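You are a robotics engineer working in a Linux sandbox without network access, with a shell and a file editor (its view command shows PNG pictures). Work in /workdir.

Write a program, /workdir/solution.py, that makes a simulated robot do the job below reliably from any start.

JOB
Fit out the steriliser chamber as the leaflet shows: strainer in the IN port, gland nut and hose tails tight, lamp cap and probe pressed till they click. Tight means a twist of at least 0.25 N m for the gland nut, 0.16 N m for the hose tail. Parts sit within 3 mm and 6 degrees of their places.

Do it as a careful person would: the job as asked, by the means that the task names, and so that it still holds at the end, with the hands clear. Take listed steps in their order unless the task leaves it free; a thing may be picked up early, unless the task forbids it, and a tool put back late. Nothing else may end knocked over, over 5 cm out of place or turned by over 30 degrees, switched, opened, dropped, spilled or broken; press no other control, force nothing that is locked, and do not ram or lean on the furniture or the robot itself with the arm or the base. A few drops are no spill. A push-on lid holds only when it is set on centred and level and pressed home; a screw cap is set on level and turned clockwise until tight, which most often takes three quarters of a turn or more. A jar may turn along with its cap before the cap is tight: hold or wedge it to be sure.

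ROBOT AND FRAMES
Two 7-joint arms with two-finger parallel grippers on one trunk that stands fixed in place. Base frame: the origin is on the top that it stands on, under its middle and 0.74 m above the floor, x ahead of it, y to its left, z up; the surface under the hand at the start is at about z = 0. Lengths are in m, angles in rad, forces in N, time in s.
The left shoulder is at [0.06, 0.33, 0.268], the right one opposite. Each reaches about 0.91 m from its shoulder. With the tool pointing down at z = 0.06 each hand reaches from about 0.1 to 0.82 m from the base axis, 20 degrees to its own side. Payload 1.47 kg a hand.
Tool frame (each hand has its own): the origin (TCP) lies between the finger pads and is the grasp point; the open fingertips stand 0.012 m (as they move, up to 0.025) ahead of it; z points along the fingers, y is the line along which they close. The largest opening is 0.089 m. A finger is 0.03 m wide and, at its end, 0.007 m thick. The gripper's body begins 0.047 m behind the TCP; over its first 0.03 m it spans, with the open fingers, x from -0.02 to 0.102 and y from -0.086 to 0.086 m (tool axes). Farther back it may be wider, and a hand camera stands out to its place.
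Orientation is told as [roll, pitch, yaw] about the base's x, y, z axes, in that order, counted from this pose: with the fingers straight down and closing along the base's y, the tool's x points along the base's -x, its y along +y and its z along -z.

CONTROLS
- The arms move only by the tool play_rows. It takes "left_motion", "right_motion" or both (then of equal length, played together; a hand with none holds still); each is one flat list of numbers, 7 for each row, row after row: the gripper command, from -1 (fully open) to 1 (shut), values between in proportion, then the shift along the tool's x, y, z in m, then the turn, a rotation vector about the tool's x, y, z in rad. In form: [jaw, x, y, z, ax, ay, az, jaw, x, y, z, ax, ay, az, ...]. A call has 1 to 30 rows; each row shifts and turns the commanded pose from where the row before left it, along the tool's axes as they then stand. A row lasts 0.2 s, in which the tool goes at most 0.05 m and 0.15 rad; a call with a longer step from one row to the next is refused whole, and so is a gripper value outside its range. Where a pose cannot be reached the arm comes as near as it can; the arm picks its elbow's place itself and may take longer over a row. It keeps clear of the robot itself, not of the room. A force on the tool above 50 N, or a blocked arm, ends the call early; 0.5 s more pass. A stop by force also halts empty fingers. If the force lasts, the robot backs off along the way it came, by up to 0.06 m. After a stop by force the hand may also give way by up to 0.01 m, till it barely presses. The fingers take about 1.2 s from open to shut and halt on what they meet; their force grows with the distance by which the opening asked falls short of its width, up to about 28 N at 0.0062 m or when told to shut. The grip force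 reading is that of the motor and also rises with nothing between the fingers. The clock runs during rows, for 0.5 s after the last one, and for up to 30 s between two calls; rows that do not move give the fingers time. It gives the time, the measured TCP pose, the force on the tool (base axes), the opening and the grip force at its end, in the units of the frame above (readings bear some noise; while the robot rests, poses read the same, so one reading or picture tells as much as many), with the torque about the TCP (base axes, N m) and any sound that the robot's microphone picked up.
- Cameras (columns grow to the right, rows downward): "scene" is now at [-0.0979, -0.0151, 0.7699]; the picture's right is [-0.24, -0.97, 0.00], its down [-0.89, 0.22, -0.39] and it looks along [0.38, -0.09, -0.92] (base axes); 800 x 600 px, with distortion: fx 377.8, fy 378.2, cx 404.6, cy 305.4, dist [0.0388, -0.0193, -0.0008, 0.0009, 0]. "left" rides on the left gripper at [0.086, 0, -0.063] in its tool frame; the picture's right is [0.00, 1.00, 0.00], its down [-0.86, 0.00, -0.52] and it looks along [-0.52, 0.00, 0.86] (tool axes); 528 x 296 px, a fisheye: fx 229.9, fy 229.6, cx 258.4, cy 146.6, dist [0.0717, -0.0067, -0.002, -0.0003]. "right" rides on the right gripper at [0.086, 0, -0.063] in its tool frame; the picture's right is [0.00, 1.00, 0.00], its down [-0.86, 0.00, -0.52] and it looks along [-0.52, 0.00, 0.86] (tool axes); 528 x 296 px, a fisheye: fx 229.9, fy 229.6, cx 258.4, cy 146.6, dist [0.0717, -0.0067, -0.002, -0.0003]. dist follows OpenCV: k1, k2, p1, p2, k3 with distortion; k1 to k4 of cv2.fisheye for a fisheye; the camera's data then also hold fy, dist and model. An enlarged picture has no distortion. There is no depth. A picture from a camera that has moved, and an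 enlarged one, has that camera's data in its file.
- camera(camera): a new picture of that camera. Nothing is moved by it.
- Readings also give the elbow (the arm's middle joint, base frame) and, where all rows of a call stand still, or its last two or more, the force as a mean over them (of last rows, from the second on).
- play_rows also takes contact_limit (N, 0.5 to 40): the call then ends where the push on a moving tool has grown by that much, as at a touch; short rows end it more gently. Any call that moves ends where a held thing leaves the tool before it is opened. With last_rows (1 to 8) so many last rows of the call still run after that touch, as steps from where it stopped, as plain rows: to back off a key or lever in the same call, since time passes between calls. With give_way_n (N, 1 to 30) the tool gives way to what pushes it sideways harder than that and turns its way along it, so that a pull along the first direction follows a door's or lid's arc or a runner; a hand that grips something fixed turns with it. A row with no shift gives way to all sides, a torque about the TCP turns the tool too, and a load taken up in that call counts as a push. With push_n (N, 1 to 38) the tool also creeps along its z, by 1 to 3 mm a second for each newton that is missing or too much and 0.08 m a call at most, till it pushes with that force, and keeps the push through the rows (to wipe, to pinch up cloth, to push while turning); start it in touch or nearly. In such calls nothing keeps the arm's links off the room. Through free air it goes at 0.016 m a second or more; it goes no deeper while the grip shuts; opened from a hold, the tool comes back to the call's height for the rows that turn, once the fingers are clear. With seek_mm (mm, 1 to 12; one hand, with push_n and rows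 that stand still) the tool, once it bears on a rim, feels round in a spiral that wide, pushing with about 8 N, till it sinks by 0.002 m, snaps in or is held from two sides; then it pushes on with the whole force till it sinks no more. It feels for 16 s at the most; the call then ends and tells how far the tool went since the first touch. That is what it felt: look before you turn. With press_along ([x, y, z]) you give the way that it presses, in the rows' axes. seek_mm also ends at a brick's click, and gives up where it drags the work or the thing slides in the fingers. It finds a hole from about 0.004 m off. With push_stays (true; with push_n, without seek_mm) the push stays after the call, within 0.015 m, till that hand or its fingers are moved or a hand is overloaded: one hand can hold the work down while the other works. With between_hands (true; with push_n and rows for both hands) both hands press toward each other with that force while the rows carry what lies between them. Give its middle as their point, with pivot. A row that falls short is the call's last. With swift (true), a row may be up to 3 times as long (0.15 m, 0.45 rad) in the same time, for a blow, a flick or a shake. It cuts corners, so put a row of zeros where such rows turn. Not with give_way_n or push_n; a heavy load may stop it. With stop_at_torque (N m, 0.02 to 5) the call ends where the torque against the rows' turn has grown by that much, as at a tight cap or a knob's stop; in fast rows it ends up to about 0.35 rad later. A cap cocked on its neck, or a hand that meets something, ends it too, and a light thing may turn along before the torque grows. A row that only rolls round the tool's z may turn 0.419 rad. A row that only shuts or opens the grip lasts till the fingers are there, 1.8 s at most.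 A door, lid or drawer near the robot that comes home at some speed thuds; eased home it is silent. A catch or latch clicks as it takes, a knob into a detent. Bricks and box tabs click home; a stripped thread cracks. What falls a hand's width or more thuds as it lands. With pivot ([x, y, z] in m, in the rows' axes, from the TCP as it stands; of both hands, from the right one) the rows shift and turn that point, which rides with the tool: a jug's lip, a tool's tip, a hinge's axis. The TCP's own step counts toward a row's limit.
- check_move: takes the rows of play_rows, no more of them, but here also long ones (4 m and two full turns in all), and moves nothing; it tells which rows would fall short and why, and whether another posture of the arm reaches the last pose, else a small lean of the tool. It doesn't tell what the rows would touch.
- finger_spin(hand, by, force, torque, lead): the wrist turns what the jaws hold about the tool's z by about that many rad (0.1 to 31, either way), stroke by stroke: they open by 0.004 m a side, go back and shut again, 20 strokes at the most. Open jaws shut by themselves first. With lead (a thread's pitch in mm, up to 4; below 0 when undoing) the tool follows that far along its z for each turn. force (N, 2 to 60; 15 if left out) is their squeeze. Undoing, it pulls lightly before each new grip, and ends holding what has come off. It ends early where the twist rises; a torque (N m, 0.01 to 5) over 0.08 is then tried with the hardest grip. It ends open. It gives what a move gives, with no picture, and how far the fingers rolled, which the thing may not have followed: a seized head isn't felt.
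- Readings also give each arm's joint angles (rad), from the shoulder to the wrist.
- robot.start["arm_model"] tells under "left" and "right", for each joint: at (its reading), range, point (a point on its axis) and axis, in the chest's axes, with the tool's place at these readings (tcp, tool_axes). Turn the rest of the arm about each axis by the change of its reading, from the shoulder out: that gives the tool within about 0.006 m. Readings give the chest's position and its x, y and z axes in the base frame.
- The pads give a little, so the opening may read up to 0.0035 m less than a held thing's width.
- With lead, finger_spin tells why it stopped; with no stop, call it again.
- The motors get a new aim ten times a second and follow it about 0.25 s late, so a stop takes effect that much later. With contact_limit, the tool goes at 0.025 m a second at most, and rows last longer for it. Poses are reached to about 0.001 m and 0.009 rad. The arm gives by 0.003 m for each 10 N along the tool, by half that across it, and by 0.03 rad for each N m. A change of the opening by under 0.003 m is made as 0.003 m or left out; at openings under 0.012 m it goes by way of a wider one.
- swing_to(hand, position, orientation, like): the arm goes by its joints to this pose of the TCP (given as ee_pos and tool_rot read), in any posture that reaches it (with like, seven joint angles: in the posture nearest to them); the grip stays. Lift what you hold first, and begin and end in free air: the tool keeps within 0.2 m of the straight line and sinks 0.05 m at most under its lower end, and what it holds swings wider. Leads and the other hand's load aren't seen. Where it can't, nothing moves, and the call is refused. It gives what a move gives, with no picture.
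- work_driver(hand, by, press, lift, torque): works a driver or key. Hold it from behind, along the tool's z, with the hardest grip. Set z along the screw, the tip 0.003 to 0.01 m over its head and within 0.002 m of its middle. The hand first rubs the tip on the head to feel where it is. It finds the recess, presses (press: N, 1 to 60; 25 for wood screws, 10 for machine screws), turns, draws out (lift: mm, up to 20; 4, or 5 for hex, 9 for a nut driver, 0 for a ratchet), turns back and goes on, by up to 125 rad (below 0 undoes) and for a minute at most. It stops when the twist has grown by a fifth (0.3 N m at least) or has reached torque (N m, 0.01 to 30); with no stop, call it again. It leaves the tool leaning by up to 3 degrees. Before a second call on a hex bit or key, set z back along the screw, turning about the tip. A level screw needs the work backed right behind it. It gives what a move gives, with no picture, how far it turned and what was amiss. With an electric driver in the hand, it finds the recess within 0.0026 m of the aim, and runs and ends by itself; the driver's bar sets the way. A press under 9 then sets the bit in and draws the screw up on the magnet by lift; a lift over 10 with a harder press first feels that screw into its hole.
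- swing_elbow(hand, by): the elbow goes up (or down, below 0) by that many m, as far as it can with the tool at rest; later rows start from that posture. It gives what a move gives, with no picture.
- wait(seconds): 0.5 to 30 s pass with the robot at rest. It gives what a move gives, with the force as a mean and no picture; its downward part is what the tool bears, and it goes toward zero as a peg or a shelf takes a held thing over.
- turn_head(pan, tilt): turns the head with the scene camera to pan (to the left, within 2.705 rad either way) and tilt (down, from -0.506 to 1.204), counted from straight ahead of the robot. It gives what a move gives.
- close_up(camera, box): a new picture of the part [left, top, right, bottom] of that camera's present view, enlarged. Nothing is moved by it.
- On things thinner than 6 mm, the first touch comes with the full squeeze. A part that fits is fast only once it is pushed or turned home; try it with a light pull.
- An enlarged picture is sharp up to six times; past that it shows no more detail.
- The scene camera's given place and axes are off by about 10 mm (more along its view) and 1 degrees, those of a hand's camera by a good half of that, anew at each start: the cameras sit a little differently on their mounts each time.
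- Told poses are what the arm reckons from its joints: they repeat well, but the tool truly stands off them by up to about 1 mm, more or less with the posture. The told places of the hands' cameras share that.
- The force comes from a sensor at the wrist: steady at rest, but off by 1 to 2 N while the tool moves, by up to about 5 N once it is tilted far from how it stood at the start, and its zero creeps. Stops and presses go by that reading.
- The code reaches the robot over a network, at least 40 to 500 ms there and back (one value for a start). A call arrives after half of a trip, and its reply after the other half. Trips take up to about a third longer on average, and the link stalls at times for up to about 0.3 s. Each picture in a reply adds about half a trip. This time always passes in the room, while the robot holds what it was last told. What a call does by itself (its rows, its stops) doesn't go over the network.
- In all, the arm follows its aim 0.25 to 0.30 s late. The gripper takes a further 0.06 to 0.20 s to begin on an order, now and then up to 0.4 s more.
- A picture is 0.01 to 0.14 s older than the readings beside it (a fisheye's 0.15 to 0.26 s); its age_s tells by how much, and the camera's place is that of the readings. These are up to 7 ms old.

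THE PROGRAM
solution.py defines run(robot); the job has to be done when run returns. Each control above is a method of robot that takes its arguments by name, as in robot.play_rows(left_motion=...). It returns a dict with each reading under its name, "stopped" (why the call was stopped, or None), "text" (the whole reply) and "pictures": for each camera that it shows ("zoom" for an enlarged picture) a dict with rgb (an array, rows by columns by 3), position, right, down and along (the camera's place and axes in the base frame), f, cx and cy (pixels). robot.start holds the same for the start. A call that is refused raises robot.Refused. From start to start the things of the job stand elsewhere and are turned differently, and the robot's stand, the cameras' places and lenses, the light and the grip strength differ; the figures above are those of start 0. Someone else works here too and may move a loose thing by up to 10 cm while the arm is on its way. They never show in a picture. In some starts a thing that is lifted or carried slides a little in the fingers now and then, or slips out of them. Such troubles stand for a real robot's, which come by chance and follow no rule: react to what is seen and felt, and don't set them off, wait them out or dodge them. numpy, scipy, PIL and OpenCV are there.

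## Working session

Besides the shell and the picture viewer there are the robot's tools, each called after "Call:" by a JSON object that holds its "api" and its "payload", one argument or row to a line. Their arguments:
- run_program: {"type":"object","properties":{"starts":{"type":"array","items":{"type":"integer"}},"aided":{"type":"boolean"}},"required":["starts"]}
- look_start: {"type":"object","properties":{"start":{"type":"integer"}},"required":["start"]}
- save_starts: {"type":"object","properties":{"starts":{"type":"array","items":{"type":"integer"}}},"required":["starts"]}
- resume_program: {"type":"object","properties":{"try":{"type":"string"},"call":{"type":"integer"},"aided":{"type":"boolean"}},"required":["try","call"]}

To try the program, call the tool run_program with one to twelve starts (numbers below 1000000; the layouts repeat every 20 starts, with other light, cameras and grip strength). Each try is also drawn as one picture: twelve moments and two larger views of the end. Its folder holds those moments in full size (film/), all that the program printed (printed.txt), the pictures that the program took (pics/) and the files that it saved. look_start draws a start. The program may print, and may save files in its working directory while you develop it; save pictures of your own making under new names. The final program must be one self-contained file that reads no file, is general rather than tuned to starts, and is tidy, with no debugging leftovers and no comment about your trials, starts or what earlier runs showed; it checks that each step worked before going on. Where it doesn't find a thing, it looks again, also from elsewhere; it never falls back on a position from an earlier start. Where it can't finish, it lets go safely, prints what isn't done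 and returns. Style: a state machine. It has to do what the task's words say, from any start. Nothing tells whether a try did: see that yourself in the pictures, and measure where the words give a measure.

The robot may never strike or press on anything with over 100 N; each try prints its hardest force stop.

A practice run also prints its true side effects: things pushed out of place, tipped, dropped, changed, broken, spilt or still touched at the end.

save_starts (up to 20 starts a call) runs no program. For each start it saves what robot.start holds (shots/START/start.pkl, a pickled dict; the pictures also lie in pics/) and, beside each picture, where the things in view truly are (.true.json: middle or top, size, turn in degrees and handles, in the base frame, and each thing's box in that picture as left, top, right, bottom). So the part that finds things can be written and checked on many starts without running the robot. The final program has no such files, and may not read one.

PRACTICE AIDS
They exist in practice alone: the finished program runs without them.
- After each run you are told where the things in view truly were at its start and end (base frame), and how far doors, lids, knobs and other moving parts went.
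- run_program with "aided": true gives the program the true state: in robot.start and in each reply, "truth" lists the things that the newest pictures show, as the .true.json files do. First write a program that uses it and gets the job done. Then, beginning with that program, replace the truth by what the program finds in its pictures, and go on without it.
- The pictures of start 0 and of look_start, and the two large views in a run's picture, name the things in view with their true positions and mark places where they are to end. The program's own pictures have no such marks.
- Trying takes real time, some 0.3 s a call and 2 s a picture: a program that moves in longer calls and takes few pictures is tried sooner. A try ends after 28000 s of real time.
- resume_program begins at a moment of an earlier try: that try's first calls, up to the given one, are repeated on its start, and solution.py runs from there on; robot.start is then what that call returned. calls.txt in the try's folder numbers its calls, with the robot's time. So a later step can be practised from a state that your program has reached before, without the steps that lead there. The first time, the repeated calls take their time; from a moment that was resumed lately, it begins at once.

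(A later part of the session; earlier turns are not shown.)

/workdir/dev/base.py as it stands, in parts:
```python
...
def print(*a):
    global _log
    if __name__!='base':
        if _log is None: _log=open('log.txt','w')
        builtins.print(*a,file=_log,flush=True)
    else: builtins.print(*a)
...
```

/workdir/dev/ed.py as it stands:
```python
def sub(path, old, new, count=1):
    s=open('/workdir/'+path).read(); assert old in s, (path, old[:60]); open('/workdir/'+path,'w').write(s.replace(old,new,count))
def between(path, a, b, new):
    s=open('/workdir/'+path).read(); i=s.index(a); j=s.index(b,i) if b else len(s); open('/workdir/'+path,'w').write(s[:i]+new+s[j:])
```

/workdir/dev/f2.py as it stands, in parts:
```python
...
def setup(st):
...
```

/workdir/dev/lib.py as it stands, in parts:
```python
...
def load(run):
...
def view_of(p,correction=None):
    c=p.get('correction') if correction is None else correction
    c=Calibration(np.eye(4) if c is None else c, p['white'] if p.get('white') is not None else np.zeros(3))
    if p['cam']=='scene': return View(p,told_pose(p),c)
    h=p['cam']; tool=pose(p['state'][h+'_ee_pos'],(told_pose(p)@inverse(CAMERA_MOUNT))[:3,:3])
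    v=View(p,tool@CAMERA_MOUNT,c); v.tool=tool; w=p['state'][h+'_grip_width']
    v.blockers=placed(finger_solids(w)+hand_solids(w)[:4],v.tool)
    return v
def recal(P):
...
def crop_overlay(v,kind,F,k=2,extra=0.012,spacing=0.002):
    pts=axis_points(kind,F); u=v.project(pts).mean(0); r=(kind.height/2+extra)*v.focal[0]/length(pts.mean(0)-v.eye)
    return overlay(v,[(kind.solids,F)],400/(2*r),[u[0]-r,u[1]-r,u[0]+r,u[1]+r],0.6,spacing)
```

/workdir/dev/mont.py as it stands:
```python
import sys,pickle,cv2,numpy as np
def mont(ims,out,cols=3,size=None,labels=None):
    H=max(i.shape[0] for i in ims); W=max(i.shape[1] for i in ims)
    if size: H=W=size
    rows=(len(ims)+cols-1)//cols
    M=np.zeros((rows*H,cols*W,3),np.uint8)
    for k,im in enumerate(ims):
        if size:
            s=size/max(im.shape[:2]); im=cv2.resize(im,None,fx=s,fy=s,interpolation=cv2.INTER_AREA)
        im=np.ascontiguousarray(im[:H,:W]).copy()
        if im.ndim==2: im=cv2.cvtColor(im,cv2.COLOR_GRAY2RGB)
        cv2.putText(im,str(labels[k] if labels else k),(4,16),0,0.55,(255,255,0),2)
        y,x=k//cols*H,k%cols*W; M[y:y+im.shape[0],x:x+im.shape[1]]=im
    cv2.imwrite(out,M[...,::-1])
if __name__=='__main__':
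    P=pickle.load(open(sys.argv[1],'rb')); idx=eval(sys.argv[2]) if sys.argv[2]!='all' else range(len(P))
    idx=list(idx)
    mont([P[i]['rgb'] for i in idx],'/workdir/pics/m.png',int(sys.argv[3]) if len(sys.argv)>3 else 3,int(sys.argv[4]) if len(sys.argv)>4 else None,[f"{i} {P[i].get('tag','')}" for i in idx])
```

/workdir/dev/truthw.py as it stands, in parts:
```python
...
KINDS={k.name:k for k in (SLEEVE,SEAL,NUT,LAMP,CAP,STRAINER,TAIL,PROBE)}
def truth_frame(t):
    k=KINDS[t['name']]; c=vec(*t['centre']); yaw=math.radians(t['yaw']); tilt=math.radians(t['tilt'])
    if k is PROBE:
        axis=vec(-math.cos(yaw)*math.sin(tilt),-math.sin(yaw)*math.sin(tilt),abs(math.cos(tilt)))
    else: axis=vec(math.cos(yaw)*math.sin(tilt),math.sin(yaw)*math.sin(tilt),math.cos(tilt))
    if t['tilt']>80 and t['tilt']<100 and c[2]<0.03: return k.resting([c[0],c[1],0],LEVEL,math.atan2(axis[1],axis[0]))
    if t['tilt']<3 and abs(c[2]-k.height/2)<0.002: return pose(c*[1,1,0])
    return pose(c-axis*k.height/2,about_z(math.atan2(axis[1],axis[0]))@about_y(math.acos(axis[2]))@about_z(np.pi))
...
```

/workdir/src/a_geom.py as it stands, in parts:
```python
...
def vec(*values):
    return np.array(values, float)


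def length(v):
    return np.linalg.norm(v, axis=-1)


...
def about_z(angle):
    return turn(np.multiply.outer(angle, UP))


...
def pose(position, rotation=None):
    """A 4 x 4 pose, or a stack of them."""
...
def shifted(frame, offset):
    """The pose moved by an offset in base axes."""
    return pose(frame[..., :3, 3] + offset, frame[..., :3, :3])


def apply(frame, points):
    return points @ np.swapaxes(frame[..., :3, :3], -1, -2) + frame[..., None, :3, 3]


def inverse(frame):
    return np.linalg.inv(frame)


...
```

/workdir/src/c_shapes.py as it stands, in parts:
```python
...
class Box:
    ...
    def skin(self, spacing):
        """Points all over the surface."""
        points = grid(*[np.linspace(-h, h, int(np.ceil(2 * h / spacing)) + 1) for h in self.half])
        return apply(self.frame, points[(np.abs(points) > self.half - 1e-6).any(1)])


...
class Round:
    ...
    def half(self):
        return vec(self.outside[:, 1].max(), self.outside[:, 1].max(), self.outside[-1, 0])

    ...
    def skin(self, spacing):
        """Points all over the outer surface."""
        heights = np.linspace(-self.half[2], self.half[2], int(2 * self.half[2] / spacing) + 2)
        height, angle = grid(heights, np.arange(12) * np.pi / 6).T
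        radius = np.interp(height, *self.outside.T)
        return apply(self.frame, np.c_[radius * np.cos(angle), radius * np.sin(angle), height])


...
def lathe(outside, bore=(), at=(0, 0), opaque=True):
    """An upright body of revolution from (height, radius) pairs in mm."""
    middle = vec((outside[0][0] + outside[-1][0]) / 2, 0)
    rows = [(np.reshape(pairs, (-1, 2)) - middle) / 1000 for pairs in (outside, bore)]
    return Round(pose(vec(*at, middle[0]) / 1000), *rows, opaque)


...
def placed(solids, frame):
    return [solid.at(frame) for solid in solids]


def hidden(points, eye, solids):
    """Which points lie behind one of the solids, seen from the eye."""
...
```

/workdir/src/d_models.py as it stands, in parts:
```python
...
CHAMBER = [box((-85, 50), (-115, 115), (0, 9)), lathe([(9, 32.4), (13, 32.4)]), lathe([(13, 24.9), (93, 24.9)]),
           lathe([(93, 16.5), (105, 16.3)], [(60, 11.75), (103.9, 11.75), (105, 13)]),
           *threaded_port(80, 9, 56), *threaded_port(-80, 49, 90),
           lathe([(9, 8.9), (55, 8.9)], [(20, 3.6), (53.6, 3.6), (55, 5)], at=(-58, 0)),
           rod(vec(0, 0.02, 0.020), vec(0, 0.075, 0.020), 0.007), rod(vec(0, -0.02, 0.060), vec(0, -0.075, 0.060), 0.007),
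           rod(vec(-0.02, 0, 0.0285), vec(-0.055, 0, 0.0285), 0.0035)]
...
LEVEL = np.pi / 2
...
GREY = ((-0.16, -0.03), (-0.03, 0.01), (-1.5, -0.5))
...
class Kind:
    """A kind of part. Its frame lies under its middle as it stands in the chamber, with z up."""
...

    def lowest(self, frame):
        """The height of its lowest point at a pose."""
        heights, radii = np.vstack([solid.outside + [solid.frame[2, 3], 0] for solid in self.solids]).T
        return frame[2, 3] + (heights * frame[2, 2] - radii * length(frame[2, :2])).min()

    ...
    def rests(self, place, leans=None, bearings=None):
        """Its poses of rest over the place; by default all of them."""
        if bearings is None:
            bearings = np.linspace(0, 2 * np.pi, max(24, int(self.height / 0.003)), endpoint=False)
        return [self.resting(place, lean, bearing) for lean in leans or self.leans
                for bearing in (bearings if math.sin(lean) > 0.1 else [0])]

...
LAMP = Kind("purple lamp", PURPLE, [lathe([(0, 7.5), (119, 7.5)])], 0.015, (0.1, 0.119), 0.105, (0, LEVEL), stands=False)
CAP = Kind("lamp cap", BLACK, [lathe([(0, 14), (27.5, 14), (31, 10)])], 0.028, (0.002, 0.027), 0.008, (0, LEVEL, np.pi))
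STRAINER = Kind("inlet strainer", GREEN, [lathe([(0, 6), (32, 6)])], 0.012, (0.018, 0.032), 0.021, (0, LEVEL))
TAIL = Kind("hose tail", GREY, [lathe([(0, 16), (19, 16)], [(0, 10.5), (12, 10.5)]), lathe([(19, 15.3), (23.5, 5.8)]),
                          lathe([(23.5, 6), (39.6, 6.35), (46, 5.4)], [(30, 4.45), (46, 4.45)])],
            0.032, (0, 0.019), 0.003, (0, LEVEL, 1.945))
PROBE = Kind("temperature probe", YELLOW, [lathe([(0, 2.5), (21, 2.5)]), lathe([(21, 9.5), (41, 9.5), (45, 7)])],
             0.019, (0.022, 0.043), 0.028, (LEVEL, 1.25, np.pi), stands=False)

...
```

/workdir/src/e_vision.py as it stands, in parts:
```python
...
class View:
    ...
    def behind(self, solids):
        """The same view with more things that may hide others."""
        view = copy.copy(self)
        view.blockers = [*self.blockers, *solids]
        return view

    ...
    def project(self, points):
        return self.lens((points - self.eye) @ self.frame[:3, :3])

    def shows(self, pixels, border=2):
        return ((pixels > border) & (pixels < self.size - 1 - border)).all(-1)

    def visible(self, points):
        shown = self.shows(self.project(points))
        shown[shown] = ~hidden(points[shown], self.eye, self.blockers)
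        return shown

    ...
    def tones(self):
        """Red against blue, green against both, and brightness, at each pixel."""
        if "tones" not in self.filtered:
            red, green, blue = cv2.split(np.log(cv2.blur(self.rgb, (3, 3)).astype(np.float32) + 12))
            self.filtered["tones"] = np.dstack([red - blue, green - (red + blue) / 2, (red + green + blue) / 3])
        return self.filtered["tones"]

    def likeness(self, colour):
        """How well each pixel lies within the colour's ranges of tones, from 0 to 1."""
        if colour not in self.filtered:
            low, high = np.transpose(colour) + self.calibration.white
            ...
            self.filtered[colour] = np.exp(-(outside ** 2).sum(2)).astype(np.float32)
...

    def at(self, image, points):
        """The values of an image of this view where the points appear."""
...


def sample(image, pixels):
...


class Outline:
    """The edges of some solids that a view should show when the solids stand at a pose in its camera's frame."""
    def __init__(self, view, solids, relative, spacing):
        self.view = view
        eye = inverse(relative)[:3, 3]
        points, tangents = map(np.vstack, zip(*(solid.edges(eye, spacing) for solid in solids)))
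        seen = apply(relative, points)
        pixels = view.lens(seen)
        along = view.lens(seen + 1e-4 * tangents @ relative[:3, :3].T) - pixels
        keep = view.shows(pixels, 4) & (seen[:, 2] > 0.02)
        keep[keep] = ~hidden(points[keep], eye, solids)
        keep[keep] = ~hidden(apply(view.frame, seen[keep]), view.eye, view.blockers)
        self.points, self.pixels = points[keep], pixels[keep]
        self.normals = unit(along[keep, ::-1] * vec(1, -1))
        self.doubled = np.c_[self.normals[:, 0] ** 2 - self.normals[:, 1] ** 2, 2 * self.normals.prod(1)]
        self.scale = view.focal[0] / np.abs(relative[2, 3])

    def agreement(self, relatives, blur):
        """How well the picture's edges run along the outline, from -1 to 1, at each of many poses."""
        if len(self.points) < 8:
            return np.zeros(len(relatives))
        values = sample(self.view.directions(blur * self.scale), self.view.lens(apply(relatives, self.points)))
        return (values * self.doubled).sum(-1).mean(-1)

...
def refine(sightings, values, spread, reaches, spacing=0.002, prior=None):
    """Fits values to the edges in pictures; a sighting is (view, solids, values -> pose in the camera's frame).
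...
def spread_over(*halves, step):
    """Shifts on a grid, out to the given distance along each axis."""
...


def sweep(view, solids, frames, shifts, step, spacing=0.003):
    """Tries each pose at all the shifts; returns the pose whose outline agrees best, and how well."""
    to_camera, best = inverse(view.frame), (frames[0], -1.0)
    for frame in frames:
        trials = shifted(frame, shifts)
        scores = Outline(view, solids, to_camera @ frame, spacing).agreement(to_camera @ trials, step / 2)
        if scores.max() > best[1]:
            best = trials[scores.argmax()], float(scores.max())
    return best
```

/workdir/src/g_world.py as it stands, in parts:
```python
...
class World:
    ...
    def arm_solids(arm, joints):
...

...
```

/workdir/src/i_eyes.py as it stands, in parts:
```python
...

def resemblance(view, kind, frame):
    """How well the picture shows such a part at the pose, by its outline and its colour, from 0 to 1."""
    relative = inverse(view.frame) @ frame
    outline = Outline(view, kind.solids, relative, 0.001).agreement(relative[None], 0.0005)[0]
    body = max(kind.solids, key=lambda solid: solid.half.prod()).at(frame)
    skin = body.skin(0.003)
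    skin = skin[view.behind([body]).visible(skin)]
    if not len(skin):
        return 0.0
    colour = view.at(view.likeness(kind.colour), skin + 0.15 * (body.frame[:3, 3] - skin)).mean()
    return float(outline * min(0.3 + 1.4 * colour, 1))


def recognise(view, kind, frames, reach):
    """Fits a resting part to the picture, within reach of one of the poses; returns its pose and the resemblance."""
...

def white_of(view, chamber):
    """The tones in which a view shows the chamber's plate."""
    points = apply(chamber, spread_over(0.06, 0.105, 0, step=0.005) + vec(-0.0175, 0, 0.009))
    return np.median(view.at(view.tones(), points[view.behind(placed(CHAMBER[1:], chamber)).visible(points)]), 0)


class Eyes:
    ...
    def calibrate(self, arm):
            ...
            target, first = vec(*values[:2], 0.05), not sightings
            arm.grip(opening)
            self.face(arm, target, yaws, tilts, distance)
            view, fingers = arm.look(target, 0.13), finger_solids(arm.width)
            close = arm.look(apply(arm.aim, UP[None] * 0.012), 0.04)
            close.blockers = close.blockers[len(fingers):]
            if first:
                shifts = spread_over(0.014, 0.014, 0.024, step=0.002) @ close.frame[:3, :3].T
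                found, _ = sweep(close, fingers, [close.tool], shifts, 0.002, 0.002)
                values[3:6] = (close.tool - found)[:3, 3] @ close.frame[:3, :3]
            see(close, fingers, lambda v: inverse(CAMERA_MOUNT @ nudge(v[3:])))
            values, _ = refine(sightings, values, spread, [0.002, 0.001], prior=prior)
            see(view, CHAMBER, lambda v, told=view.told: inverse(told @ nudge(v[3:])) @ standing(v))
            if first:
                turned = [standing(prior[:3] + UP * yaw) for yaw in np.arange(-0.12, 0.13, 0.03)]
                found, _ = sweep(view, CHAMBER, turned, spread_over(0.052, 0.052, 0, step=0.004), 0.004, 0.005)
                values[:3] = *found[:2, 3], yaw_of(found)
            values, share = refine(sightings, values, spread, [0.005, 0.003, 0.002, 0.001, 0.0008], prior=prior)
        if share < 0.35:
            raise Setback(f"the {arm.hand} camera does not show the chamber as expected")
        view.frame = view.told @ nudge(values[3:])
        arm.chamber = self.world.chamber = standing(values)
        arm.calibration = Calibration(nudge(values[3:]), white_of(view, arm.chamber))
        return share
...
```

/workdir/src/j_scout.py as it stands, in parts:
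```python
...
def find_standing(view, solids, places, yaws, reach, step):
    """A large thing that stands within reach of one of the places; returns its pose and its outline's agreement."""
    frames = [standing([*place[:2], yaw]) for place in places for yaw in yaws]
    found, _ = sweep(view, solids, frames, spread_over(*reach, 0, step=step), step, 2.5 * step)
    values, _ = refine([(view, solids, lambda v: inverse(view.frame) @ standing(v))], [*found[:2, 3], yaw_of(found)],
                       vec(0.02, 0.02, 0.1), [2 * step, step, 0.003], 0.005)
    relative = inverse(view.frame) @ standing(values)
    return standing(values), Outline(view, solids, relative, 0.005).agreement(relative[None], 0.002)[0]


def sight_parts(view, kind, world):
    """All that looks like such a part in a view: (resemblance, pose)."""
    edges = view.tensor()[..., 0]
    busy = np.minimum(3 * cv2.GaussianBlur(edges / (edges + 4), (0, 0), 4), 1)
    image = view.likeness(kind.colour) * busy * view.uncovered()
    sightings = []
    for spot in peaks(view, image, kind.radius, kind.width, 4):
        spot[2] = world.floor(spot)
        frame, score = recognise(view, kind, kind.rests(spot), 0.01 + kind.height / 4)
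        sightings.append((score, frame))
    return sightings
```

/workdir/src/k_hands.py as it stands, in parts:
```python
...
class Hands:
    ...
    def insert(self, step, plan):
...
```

View /workdir/pics/m.png

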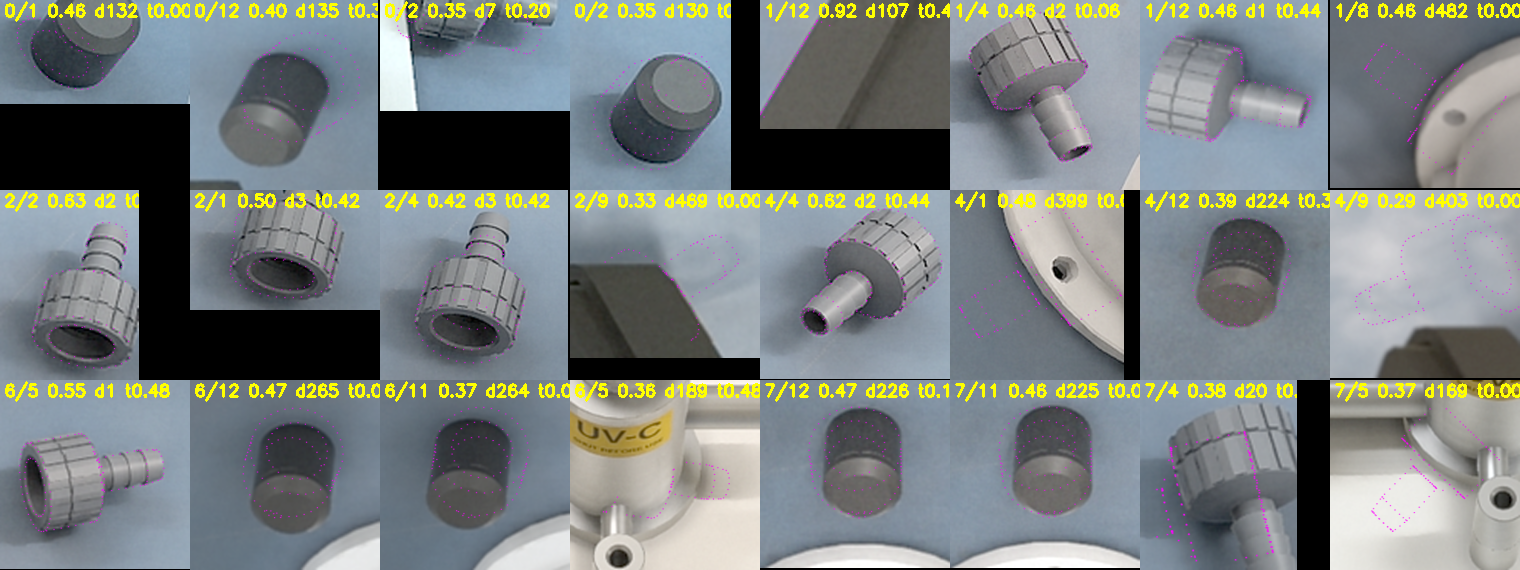

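```bash
cd /workdir/dev; cat > f5.py <<'E'
from lib import *
import glob
out=[]
for r in sorted(glob.glob('../runs/01[34]_start*')):
    try: P=load(r.split('/')[-1])
    except Exception as e: continue
    P=recal(P) if '013' in r else P
    for p in P:
        if p['cam']!='scene' and 'locate' in p['tag'] and p['truth']:
            v=view_of(p); c=(v.frame[:3,2]); 
            for t in p['truth']:
                if t['name'] in KINDS and length(v.project(vec(*t['centre'])[None])[0]-v.size/2)<90 and t['centre'][2]<0.07 and p['tag'].split(':')[0] in t['name']:
                    q={k:p[k] for k in p if k not in('truth','parts')}; q['rgb']=cv2.imencode('.jpg',p['rgb'],[1,97])[1]; out.append((r.split('/')[-1],q,t))
pickle.dump(out,open('LOC.pkl','wb'))
import collections; print(collections.Counter((t['name'],t['tilt']>45) for _,_,t in out))
E
python3 f5.py; cat > f6.py <<'E'
from lib import *
L=pickle.load(open('LOC.pkl','rb')); ims=[]; seen=set(); labs=[]
for r,p,t in L:
    if t['name']==sys.argv[1] and (r,*t['centre']) not in seen:
        seen.add((r,*t['centre'])); p['rgb']=cv2.imdecode(p['rgb'],1); v=view_of(p); k=KINDS[t['name']]; F=truth_frame(t)
        f,s=recognise(v,k,[F],0.004); ims.append(crop_overlay(v,k,f,extra=0.006)); labs.append(f'{r[2:]} {s:.2f}')
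mont(ims[:int(sys.argv[2])],'../pics/m.png',4,380,labs); print(labs)
E
python3 f6.py "hose tail" 8
```

```text
Counter({('hose tail', True): 28, ('temperature probe', True): 11, ('lamp cap', False): 8, ('sleeve seal', False): 7, ('gland nut', False): 7, ('inlet strainer', False): 7, ('purple lamp', False): 5, ('hose tail', False): 5, ('quartz sleeve', False): 4})
['3_start0 0.08', '3_start0 0.01', '3_start0 0.01', '3_start0 0.01', '3_start0 0.01', '3_start0 0.01', '3_start1 0.12', '3_start1 0.01', '3_start1 0.15', '3_start3 0.15', '3_start3 0.16', '3_start3 0.15', '3_start3 0.15', '3_start5 0.16', '3_start5 0.16', '3_start5 0.17', '3_start6 0.14', '3_start6 0.01', '3_start6 0.01', '3_start6 0.00', '3_start6 0.16', '3_start6 0.15', '3_start7 0.15', '3_start7 0.03', '3_start7 0.02', '3_start7 0.02', '3_start7 0.01', '3_start7 0.02', '3_start7 0.02']
```

View /workdir/pics/m.png

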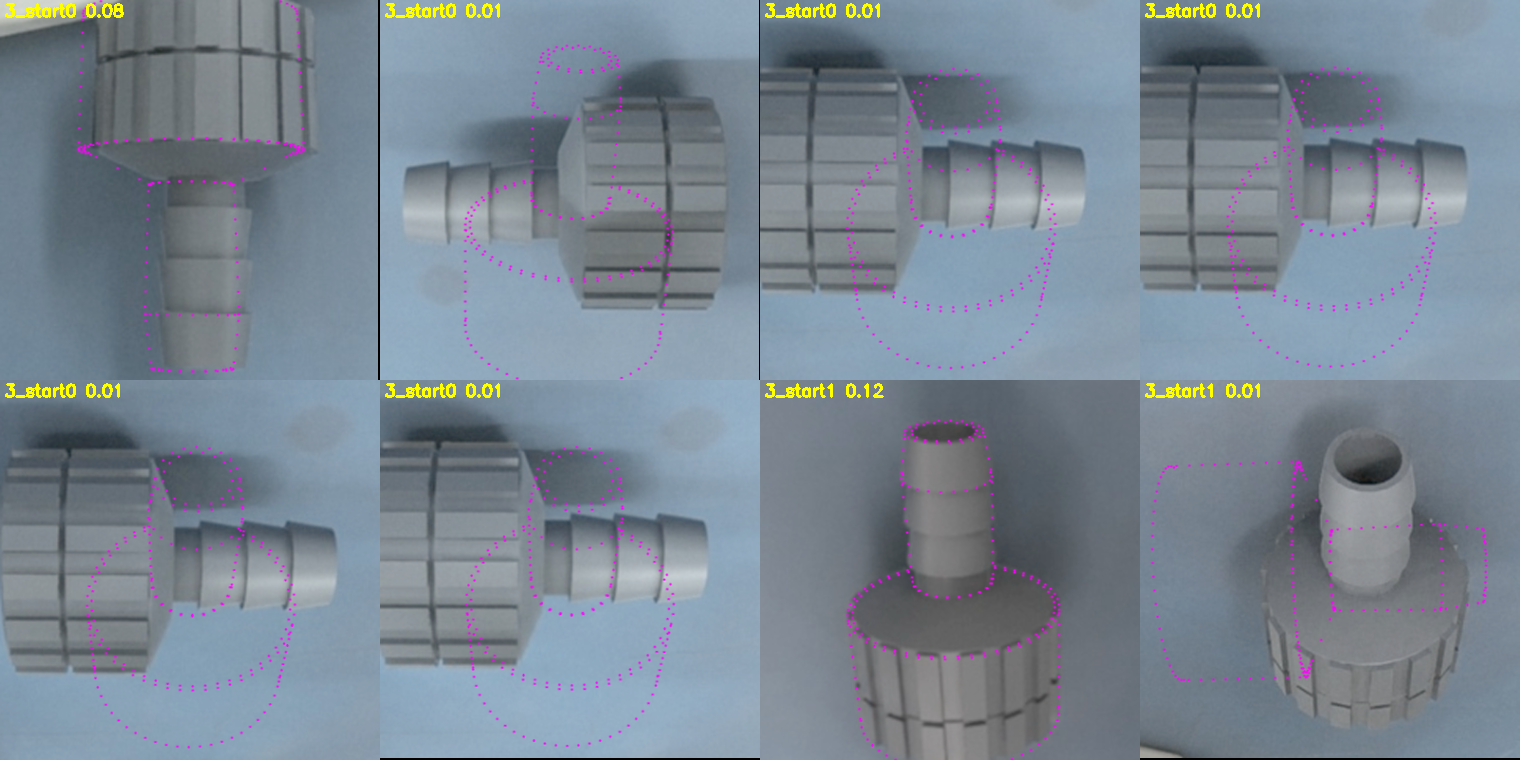

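```bash
cd /workdir && cat > /tmp/p2.py <<'E'
import sys; sys.path.insert(0,'/workdir/dev')
from ed import *
M='src/d_models.py'
between(M,'TAIL = Kind(','PROBE = Kind(','''TAIL = Kind("hose tail", GREY,
            [lathe([(0, 16), (9.5, 16), (19, 16)], [(0, 10.5), (12, 10.5)]), lathe([(19, 15.3), (23.5, 5.6)]),
             lathe([(23.5, 5.5), (26.5, 6.2), (33, 6.1), (39.6, 6.35), (46, 5.4)], [(30, 4.45), (46, 4.45)])],
            0.032, (0, 0.019), 0.003, (0, LEVEL, 1.945))
''')
sub(M,'[lathe([(0, 14), (27.5, 14), (31, 10)])]','[lathe([(0, 14), (27.5, 14), (31, 10)], [(0, 11.3), (12, 11.3)])]')
sub(M,'''    def lowest(self, frame):''','''    @functools.cached_property
    def core(self):
        """Points a little under its surface."""
        points = []
        for solid in self.solids:
            middle = solid.frame[:3, 3]
            points.append(middle + (solid.skin(0.005) - middle) * (0.85 if solid.half[2] < solid.half[0] / 2 else 0.7))
        return np.vstack(points)

    def lowest(self, frame):''')
V='src/e_vision.py'
sub(V,'''        keep = view.shows(pixels, 4) & (seen[:, 2] > 0.02)
        keep[keep] = ~hidden(points[keep], eye, solids)
        keep[keep] = ~hidden(apply(view.frame, seen[keep]), view.eye, view.blockers)
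''','''        facing = ~hidden(points, eye, solids)
        keep = facing & view.shows(pixels, 4) & (seen[:, 2] > 0.02)
        keep[keep] = ~hidden(apply(view.frame, seen[keep]), view.eye, view.blockers)
        self.shown = keep.sum() / max(facing.sum(), 1)
''')
sub(V,'''        return (values * self.doubled).sum(-1).mean(-1)''','''        return (values * self.doubled).sum(-1).mean(-1) * min(self.shown / 0.7, 1)''')
between(V,'def sweep(view',None,'''def sweep(view, solids, frames, shifts, step, spacing=0.003, merit=None):
    """Tries each pose at all the shifts; returns each at the shift where its outline agrees best, the best first."""
    to_camera, results = inverse(view.frame), []
    for frame in frames:
        trials = shifted(frame, shifts)
        scores = Outline(view, solids, to_camera @ frame, spacing).agreement(to_camera @ trials, step / 2)
        if merit:
            scores = scores + merit(trials)
        results.append((scores.max(), trials[scores.argmax()]))
    return [frame for _, frame in sorted(results, key=lambda result: -result[0])]
''')
I='src/i_eyes.py'
between(I,'def resemblance','def white_of','''def filled(view, kind, frames):
    """The share of the part that has its colour in the picture, at each of the poses."""
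    return sample(view.likeness(kind.colour), view.project(apply(frames, kind.core))).mean(-1)


def resemblance(view, kind, frame):
    """How well the picture shows such a part at the pose, by its outline and its colour, from 0 to 1."""
    relative = inverse(view.frame) @ frame
    outline = Outline(view, kind.solids, relative, 0.001).agreement(relative[None], 0.0005)[0]
    core = apply(frame, kind.core)
    core = core[view.visible(core)]
    colour = view.at(view.likeness(kind.colour), core).mean() if len(core) else 0
    return float(outline * min(0.2 + 1.6 * colour, 1))


def recognise(view, kind, frames, reach):
    """Fits a resting part to the picture, within reach of one of the poses; returns the resemblance and the pose."""
    def merit(trials):
        return 0.4 * filled(view, kind, trials)

    def fit(rough):
        middle = kind.middle(rough)

        def moved(values):
            return pose(middle + values[:3], about_z(values[3])) @ shifted(rough, -middle)
        values, _ = refine([(view, kind.solids, lambda v: inverse(view.frame) @ moved(v))], np.zeros(4),
                           vec(0.005, 0.005, 0.0005, 0.15), [0.003, 0.002, 0.001, 0.0007], 0.001)
        return resemblance(view, kind, moved(values)), moved(values * [1, 1, 0, 1])
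    rough = sweep(view, kind.solids, frames, spread_over(reach, reach, 0, step=0.002), 0.002, 0.002, merit)
    return max(map(fit, rough[:3]), key=lambda sighting: sighting[0])


''')
sub(I,'found, _ = sweep(close, fingers, [close.tool], shifts, 0.002, 0.002)','found = sweep(close, fingers, [close.tool], shifts, 0.002, 0.002)[0]')
sub(I,'found, _ = sweep(view, CHAMBER, turned, spread_over(0.052, 0.052, 0, step=0.004), 0.004, 0.005)','found = sweep(view, CHAMBER, turned, spread_over(0.052, 0.052, 0, step=0.004), 0.004, 0.005)[0]')
S='src/j_scout.py'
sub(S,'found, _ = sweep(view, solids, frames, spread_over(*reach, 0, step=step), step, 2.5 * step)','found = sweep(view, solids, frames, spread_over(*reach, 0, step=step), step, 2.5 * step)[0]')
sub(S,'''        frame, score = recognise(view, kind, kind.rests(spot), 0.01 + kind.height / 4)
        sightings.append((score, frame))
''','''        sightings.append(recognise(view, kind, kind.rests(spot), 0.01 + kind.height / 4))
''')
sub('dev/f6.py','f,s=recognise','s,f=recognise')
E
python3 /tmp/p2.py;  cd dev; export OMP_NUM_THREADS=1; python3 f2.py "range(5)" > /tmp/a.txt 2>&1 & python3 f2.py "range(5,10)" > /tmp/b.txt 2>&1; wait; cat /tmp/a.txt /tmp/b.txt
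```

```text
0 36: seal 0.95(1) /0.43 nut 0.87(0) /0.00 cap 0.91(1) /0.65 stra 0.19(12!) /0.00 tail 0.26(15!) /0.43 tail 0.31(1) /0.43 prob 0.35(4!) /0.47 
1 56: seal 0.95(2) /0.45 nut 0.90(1) /0.00 cap 0.89(1) /0.73 stra 0.85(2) /0.01 tail 0.32(14!) /0.35 tail 0.40(2) /0.35 prob 0.08(14!) /0.55 
2 33: seal 0.96(0) /0.00 nut 0.83(1) /0.10 cap 0.76(1) /0.73 stra 0.85(0) /0.00 tail 0.32(13!) /0.38 tail 0.50(3) /0.38 prob 0.52(1) /0.00 
3 32: seal 0.93(0) /0.24 nut 0.85(0) /0.00 cap 0.87(0) /0.52 stra 0.85(1) /0.00 tail 0.56(1) /0.44 tail 0.54(1) /0.44 prob 0.66(0) /0.00 
4 52: seal 0.94(1) /0.24 nut 0.85(1) /0.00 cap 0.83(1) /0.54 stra 0.86(3) /0.00 tail 0.58(1) /0.47 tail -- /0.47 prob 0.60(2) /0.00 
5 51: seal 0.96(1) /0.00 nut 0.88(0) /0.00 cap 0.85(1) /0.61 stra 0.83(2) /0.00 tail 0.42(1) /0.46 tail 0.46(1) /0.46 prob 0.52(2) /0.27 
6 48: seal 0.95(1) /0.43 nut 0.91(1) /0.24 cap 0.86(0) /0.51 stra 0.87(1) /0.00 tail 0.27(1) /0.45 tail 0.44(1) /0.45 prob 0.66(1!) /0.00 
7 40: seal 0.95(1) /0.00 nut 0.83(1) /0.00 cap 0.82(2) /0.56 stra 0.86(1) /0.00 tail 0.47(2) /0.46 tail 0.35(1) /0.46 prob 0.56(1) /0.00 
8 43: seal 0.93(1) /0.42 nut 0.81(1) /0.01 cap 0.87(1) /0.69 stra 0.83(0) /0.12 tail 0.54(2) /0.36 tail 0.37(2) /0.36 prob 0.52(1) /0.27 
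9 41: seal 0.92(1) /0.26 nut 0.82(2) /0.00 cap 0.92(0) /0.59 stra 0.72(1) /0.00 tail 0.42(2) /0.53 tail 0.51(2) /0.53 prob 0.50(2) /0.00 
```

```bash
cd /workdir && python3 - <<'E'
import sys; sys.path.insert(0,'/workdir/dev')
from ed import *
between('src/d_models.py','TAIL = Kind(','PROBE = Kind(','''TAIL = Kind("hose tail", GREY, [lathe([(0, 16), (19, 16)], [(0, 10.5), (12, 10.5)]), lathe([(19, 15.3), (23.5, 5.8)]),
                                lathe([(23.5, 6), (39.6, 6.35), (46, 5.4)], [(30, 4.45), (46, 4.45)])],
            0.032, (0, 0.019), 0.003, (0, LEVEL, 1.945))
''')
E
cd dev; cat > f7.py <<'E'
from f2 import *
k=KINDS[sys.argv[1]]; out=[]
for st in eval(sys.argv[2]):
    P,w,truth=setup(st)
    arms=[s for a in w.rig.arms for s in w.arm_solids(a,a.joints)[:4]]
    base=w.stand+w.scenery+placed(CHAMBER[1:],w.chamber)
    for i in (1,2,3,4,5,6,8,9,11,12):
        v=view_of(P[i]).behind(base+(arms if i<7 else []))
        for s,f in sight_parts(v,k,w):
            d,F=min(((length(k.middle(f)-kk.middle(F)),F) for kk,F in truth if kk is k),key=lambda x:x[0])
            near=min(truth,key=lambda t:length(t[0].middle(t[1])-k.middle(f))); 
            rel=inverse(v.frame)@f; o=Outline(v,k.solids,rel,0.001); a=o.agreement(rel[None],0.0005)[0]
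            if s>0.25: out.append(('TRUE' if d<0.005 else 'off ' if d<0.025 else near[0].name[-4:] if length(near[0].middle(near[1])-k.middle(f))<0.025 else 'none',st,i,round(s,2),round(float(a),2),round(float(o.shown),2),round(float(filled(v,k,f[None])[0]),2),np.median(v.at(v.tones(),apply(f,k.core))-v.calibration.white,0).round(2).tolist()))
for o in sorted(out): print(*o)
E
export OMP_NUM_THREADS=1; python3 f7.py "hose tail" "range(5)" > /tmp/a.txt 2>&1 & python3 f7.py "hose tail" "range(5,10)" > /tmp/b.txt 2>&1; wait; cat /tmp/a.txt /tmp/b.txt | sort | awk '{printf "%s%s",$0,(NR%2?"   |   ":"\n")}'
```

```text
 cap 0 1 0.37 0.37 0.75 0.69 [-0.029999999329447746, -0.009999999776482582, -0.949999988079071]   |    cap 0 12 0.43 0.43 1.0 0.84 [-0.019999999552965164, -0.009999999776482582, -1.0499999523162842]
 cap 0 2 0.35 0.35 1.0 0.74 [-0.029999999329447746, -0.009999999776482582, -0.8700000047683716]   |    cap 0 4 0.32 0.32 1.0 0.73 [-0.029999999329447746, -0.009999999776482582, -0.9300000071525574]
 cap 1 5 0.38 0.38 1.0 0.68 [-0.009999999776482582, -0.029999999329447746, -1.1200000047683716]   |    cap 2 2 0.41 0.41 1.0 0.56 [-0.009999999776482582, -0.0, -0.9200000166893005]
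 cap 3 12 0.47 0.47 1.0 0.9 [-0.019999999552965164, -0.009999999776482582, -1.0499999523162842]   |    cap 5 11 0.44 0.44 1.0 0.85 [-0.019999999552965164, -0.009999999776482582, -1.2599999904632568]
 cap 5 12 0.45 0.45 1.0 0.81 [-0.019999999552965164, -0.009999999776482582, -1.3200000524520874]   |    cap 6 11 0.42 0.42 1.0 0.57 [-0.009999999776482582, -0.0, -1.590000033378601]
 cap 6 12 0.48 0.48 1.0 0.53 [-0.009999999776482582, -0.0, -1.5800000429153442]   |    cap 7 11 0.45 0.45 1.0 0.88 [-0.029999999329447746, -0.009999999776482582, -1.1699999570846558]
 cap 7 12 0.5 0.5 1.0 0.89 [-0.019999999552965164, -0.009999999776482582, -1.2400000095367432]   |    cap 8 12 0.38 0.38 1.0 0.85 [-0.03999999910593033, -0.009999999776482582, -0.9200000166893005]
 cap 8 4 0.34 0.34 1.0 0.63 [-0.03999999910593033, -0.009999999776482582, -1.25]   |    cap 9 12 0.49 0.49 1.0 0.86 [-0.019999999552965164, -0.009999999776482582, -0.9599999785423279]
TRUE 0 2 0.36 0.36 1.0 0.98 [-0.12999999523162842, -0.019999999552965164, -0.8799999952316284]   |   TRUE 0 5 0.34 0.34 1.0 0.95 [-0.12999999523162842, -0.019999999552965164, -0.8199999928474426]
TRUE 1 12 0.46 0.46 1.0 0.92 [-0.12999999523162842, -0.019999999552965164, -0.6299999952316284]   |   TRUE 1 4 0.46 0.46 1.0 0.89 [-0.11999999731779099, -0.029999999329447746, -0.8899999856948853]
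TRUE 2 1 0.59 0.59 0.79 0.66 [-0.12999999523162842, -0.019999999552965164, -0.8899999856948853]   |   TRUE 2 2 0.38 0.38 1.0 0.99 [-0.11999999731779099, -0.009999999776482582, -0.8799999952316284]
TRUE 2 2 0.47 0.47 0.83 0.89 [-0.15000000596046448, -0.019999999552965164, -0.6399999856948853]   |   TRUE 2 4 0.61 0.61 1.0 0.88 [-0.15000000596046448, -0.019999999552965164, -0.7099999785423279]
TRUE 3 12 0.54 0.54 0.76 0.89 [-0.14000000059604645, -0.019999999552965164, -0.7300000190734863]   |   TRUE 3 2 0.66 0.66 0.79 0.85 [-0.11999999731779099, -0.019999999552965164, -0.6399999856948853]
TRUE 3 4 0.56 0.56 0.91 0.89 [-0.11999999731779099, -0.019999999552965164, -0.6800000071525574]   |   TRUE 3 5 0.57 0.57 1.0 0.89 [-0.12999999523162842, -0.009999999776482582, -0.6800000071525574]
TRUE 4 12 0.44 0.43 0.72 0.92 [-0.05999999865889549, -0.019999999552965164, -0.8500000238418579]   |   TRUE 4 4 0.62 0.62 1.0 0.88 [-0.11999999731779099, -0.019999999552965164, -0.7200000286102295]
TRUE 4 5 0.32 0.32 1.0 0.99 [-0.09000000357627869, -0.009999999776482582, -0.949999988079071]   |   TRUE 5 1 0.44 0.44 1.0 0.91 [-0.11999999731779099, -0.009999999776482582, -0.8700000047683716]
TRUE 5 11 0.58 0.58 1.0 0.99 [-0.11999999731779099, -0.009999999776482582, -0.8199999928474426]   |   TRUE 5 12 0.48 0.48 0.72 0.83 [-0.10999999940395355, -0.009999999776482582, -1.1399999856948853]
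TRUE 5 12 0.52 0.52 1.0 0.99 [-0.11999999731779099, -0.019999999552965164, -0.8799999952316284]   |   TRUE 5 2 0.47 0.47 0.84 0.86 [-0.11999999731779099, -0.009999999776482582, -0.8600000143051147]
TRUE 6 2 0.33 0.33 1.0 0.97 [-0.11999999731779099, -0.009999999776482582, -0.9800000190734863]   |   TRUE 6 5 0.55 0.55 1.0 0.96 [-0.12999999523162842, -0.019999999552965164, -0.7400000095367432]
TRUE 7 2 0.43 0.43 1.0 0.99 [-0.11999999731779099, -0.009999999776482582, -0.8500000238418579]   |   TRUE 7 2 0.54 0.54 1.0 0.96 [-0.12999999523162842, -0.019999999552965164, -0.7900000214576721]
TRUE 7 5 0.51 0.51 1.0 0.96 [-0.12999999523162842, -0.019999999552965164, -0.8500000238418579]   |   TRUE 8 12 0.44 0.44 1.0 0.99 [-0.14000000059604645, -0.019999999552965164, -0.6700000166893005]
TRUE 8 4 0.6 0.6 1.0 0.85 [-0.14000000059604645, -0.019999999552965164, -0.6700000166893005]   |   TRUE 8 5 0.61 0.61 0.95 0.85 [-0.14000000059604645, -0.019999999552965164, -0.6700000166893005]
TRUE 9 1 0.55 0.55 1.0 0.94 [-0.11999999731779099, -0.019999999552965164, -0.8600000143051147]   |   TRUE 9 12 0.57 0.57 1.0 0.97 [-0.11999999731779099, -0.009999999776482582, -0.8899999856948853]
TRUE 9 2 0.48 0.48 1.0 0.97 [-0.10000000149011612, -0.009999999776482582, -1.0499999523162842]   |   none 0 3 0.27 0.27 0.67 0.62 [-0.029999999329447746, -0.0, -0.3499999940395355]
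none 0 5 0.33 0.57 0.68 0.13 [0.009999999776482582, -0.009999999776482582, -1.3600000143051147]   |   none 0 9 0.49 0.54 0.69 0.38 [-0.1899999976158142, -0.009999999776482582, -0.5799999833106995]
none 1 12 0.42 0.48 0.37 0.33 [0.03999999910593033, 0.019999999552965164, -1.4800000190734863]   |   none 1 3 0.31 0.31 0.65 0.6 [0.009999999776482582, -0.009999999776482582, -0.41999998688697815]
none 1 4 0.31 0.31 0.76 0.93 [-0.029999999329447746, -0.009999999776482582, -0.5699999928474426]   |   none 1 8 0.39 0.39 0.47 0.91 [-0.029999999329447746, -0.009999999776482582, -0.5899999737739563]
none 1 9 0.26 0.47 1.0 0.22 [-0.20000000298023224, -0.009999999776482582, -0.8299999833106995]   |   none 2 5 0.25 0.42 0.87 0.28 [0.03999999910593033, 0.009999999776482582, -0.49000000953674316]
none 2 9 0.3 0.36 0.65 0.33 [0.009999999776482582, -0.0, -0.5099999904632568]   |   none 2 9 0.4 0.4 0.73 0.46 [-0.05999999865889549, -0.019999999552965164, -0.44999998807907104]
none 3 3 0.3 0.3 0.66 0.63 [-0.009999999776482582, -0.0, -0.3799999952316284]   |   none 3 6 0.28 0.28 0.74 0.74 [-0.14000000059604645, -0.019999999552965164, -1.0]
none 3 6 0.3 0.55 1.0 0.22 [-0.2199999988079071, -0.019999999552965164, -0.9300000071525574]   |   none 3 9 0.25 0.25 1.0 0.52 [-0.20999999344348907, -0.019999999552965164, -0.550000011920929]
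none 4 1 0.44 0.44 0.68 0.73 [-0.009999999776482582, -0.009999999776482582, -0.550000011920929]   |   none 4 4 0.32 0.32 1.0 0.94 [-0.019999999552965164, 0.0, -0.49000000953674316]
none 4 5 0.31 0.48 1.0 0.28 [-0.1899999976158142, -0.009999999776482582, -0.7599999904632568]   |   none 4 6 0.26 0.39 1.0 0.28 [0.07000000029802322, 0.029999999329447746, -0.7799999713897705]
none 4 8 0.41 0.41 0.99 0.61 [-0.15000000596046448, -0.009999999776482582, -0.6600000262260437]   |   none 4 8 0.5 0.5 0.82 0.57 [-0.15000000596046448, -0.0, -0.9700000286102295]
none 4 8 0.5 0.5 0.82 0.57 [-0.15000000596046448, -0.0, -0.9700000286102295]   |   none 4 9 0.27 0.27 1.0 1.0 [-0.09000000357627869, -0.009999999776482582, -0.6700000166893005]
none 4 9 0.29 0.29 0.91 0.99 [-0.10999999940395355, -0.009999999776482582, -0.5199999809265137]   |   none 5 1 0.32 0.41 0.4 0.11 [-0.09000000357627869, -0.009999999776482582, -5.389999866485596]
none 5 3 0.26 0.26 0.63 0.62 [-0.029999999329447746, -0.0, -0.3499999940395355]   |   none 5 5 0.25 0.4 0.7 0.38 [-0.0, 0.0, -0.4099999964237213]
none 5 5 0.3 0.55 0.69 0.13 [-0.09000000357627869, -0.009999999776482582, -1.0700000524520874]   |   none 5 5 0.3 0.57 0.78 0.12 [-0.09000000357627869, -0.009999999776482582, -0.9700000286102295]
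none 5 5 0.31 0.59 0.81 0.14 [-0.09000000357627869, -0.009999999776482582, -0.8299999833106995]   |   none 5 6 0.25 0.25 1.0 0.76 [-0.12999999523162842, -0.019999999552965164, -0.8999999761581421]
none 5 9 0.28 0.57 1.0 0.18 [0.28999999165534973, 0.17000000178813934, -0.6600000262260437]   |   none 6 3 0.33 0.38 0.69 0.32 [0.009999999776482582, 0.0, -0.3700000047683716]
none 6 4 0.28 0.28 1.0 0.94 [-0.03999999910593033, 0.0, -0.550000011920929]   |   none 6 8 0.31 0.31 0.77 0.65 [-0.019999999552965164, -0.0, -0.6299999952316284]
none 6 9 0.26 0.4 0.93 0.29 [-0.20999999344348907, -0.009999999776482582, -0.6399999856948853]   |   none 6 9 0.3 0.3 0.96 0.55 [-0.2199999988079071, -0.019999999552965164, -0.6399999856948853]
none 7 12 0.29 0.31 0.45 0.13 [-0.07999999821186066, -0.009999999776482582, -5.449999809265137]   |   none 7 5 0.26 0.26 0.79 0.59 [0.009999999776482582, 0.0, -0.47999998927116394]
none 7 6 0.26 0.26 1.0 0.71 [-0.15000000596046448, -0.019999999552965164, -1.0499999523162842]   |   none 7 9 0.3 0.46 0.8 0.33 [0.029999999329447746, 0.019999999552965164, -1.0700000524520874]
none 8 4 0.32 0.32 1.0 0.95 [-0.05000000074505806, 0.0, -0.5199999809265137]   |   none 8 5 0.3 0.3 0.63 0.62 [0.0, 0.009999999776482582, -0.5199999809265137]
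none 8 9 0.27 0.5 0.81 0.19 [0.2800000011920929, 0.15000000596046448, -0.7099999785423279]   |   none 9 3 0.33 0.4 1.0 0.4 [-0.23000000417232513, -0.019999999552965164, -0.9300000071525574]
none 9 4 0.26 0.26 0.7 0.83 [-0.019999999552965164, 0.0, -0.5699999928474426]   |   none 9 5 0.29 0.43 0.88 0.28 [-0.20999999344348907, -0.009999999776482582, -0.7400000095367432]
none 9 6 0.25 0.25 0.65 0.46 [-0.12999999523162842, -0.009999999776482582, -1.3600000143051147]   |   none 9 6 0.32 0.36 1.0 0.43 [-0.2199999988079071, -0.019999999552965164, -0.8799999952316284]
none 9 8 0.39 0.39 0.49 0.71 [-0.0, -0.009999999776482582, -0.5400000214576721]   |   none 9 9 0.5 0.54 0.64 0.23 [0.05999999865889549, 0.019999999552965164, -1.7400000095367432]
off  1 2 0.3 0.3 1.0 0.85 [-0.07999999821186066, -0.019999999552965164, -1.0700000524520874]   |   off  2 12 0.3 0.3 0.86 0.71 [-0.15000000596046448, -0.009999999776482582, -1.0700000524520874]
off  3 4 0.28 0.28 1.0 0.72 [-0.12999999523162842, -0.009999999776482582, -0.8299999833106995]   |   off  3 5 0.32 0.32 0.8 0.81 [-0.11999999731779099, -0.019999999552965164, -0.800000011920929]
off  5 1 0.32 0.32 0.9 0.77 [-0.10999999940395355, -0.009999999776482582, -0.8299999833106995]   |   off  6 12 0.26 0.26 0.45 0.55 [-0.17000000178813934, -0.009999999776482582, -1.2699999809265137]
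off  7 12 0.34 0.35 0.49 0.27 [-0.07999999821186066, -0.009999999776482582, -5.449999809265137]   |   off  7 4 0.26 0.26 0.9 0.96 [-0.12999999523162842, -0.019999999552965164, -0.800000011920929]
off  9 4 0.26 0.26 0.63 0.73 [-0.10999999940395355, -0.009999999776482582, -1.1200000047683716]   |   seal 4 2 0.33 0.5 1.0 0.29 [-0.17000000178813934, -0.03999999910593033, -1.1299999952316284]
seal 6 2 0.25 0.46 1.0 0.21 [-0.20000000298023224, -0.03999999910593033, -1.1299999952316284]   |   seal 7 1 0.32 0.44 0.96 0.32 [-0.1899999976158142, -0.03999999910593033, -1.3899999856948853]
seal 7 2 0.32 0.42 1.0 0.35 [-0.20000000298023224, -0.03999999910593033, -1.2699999809265137]   |   
```

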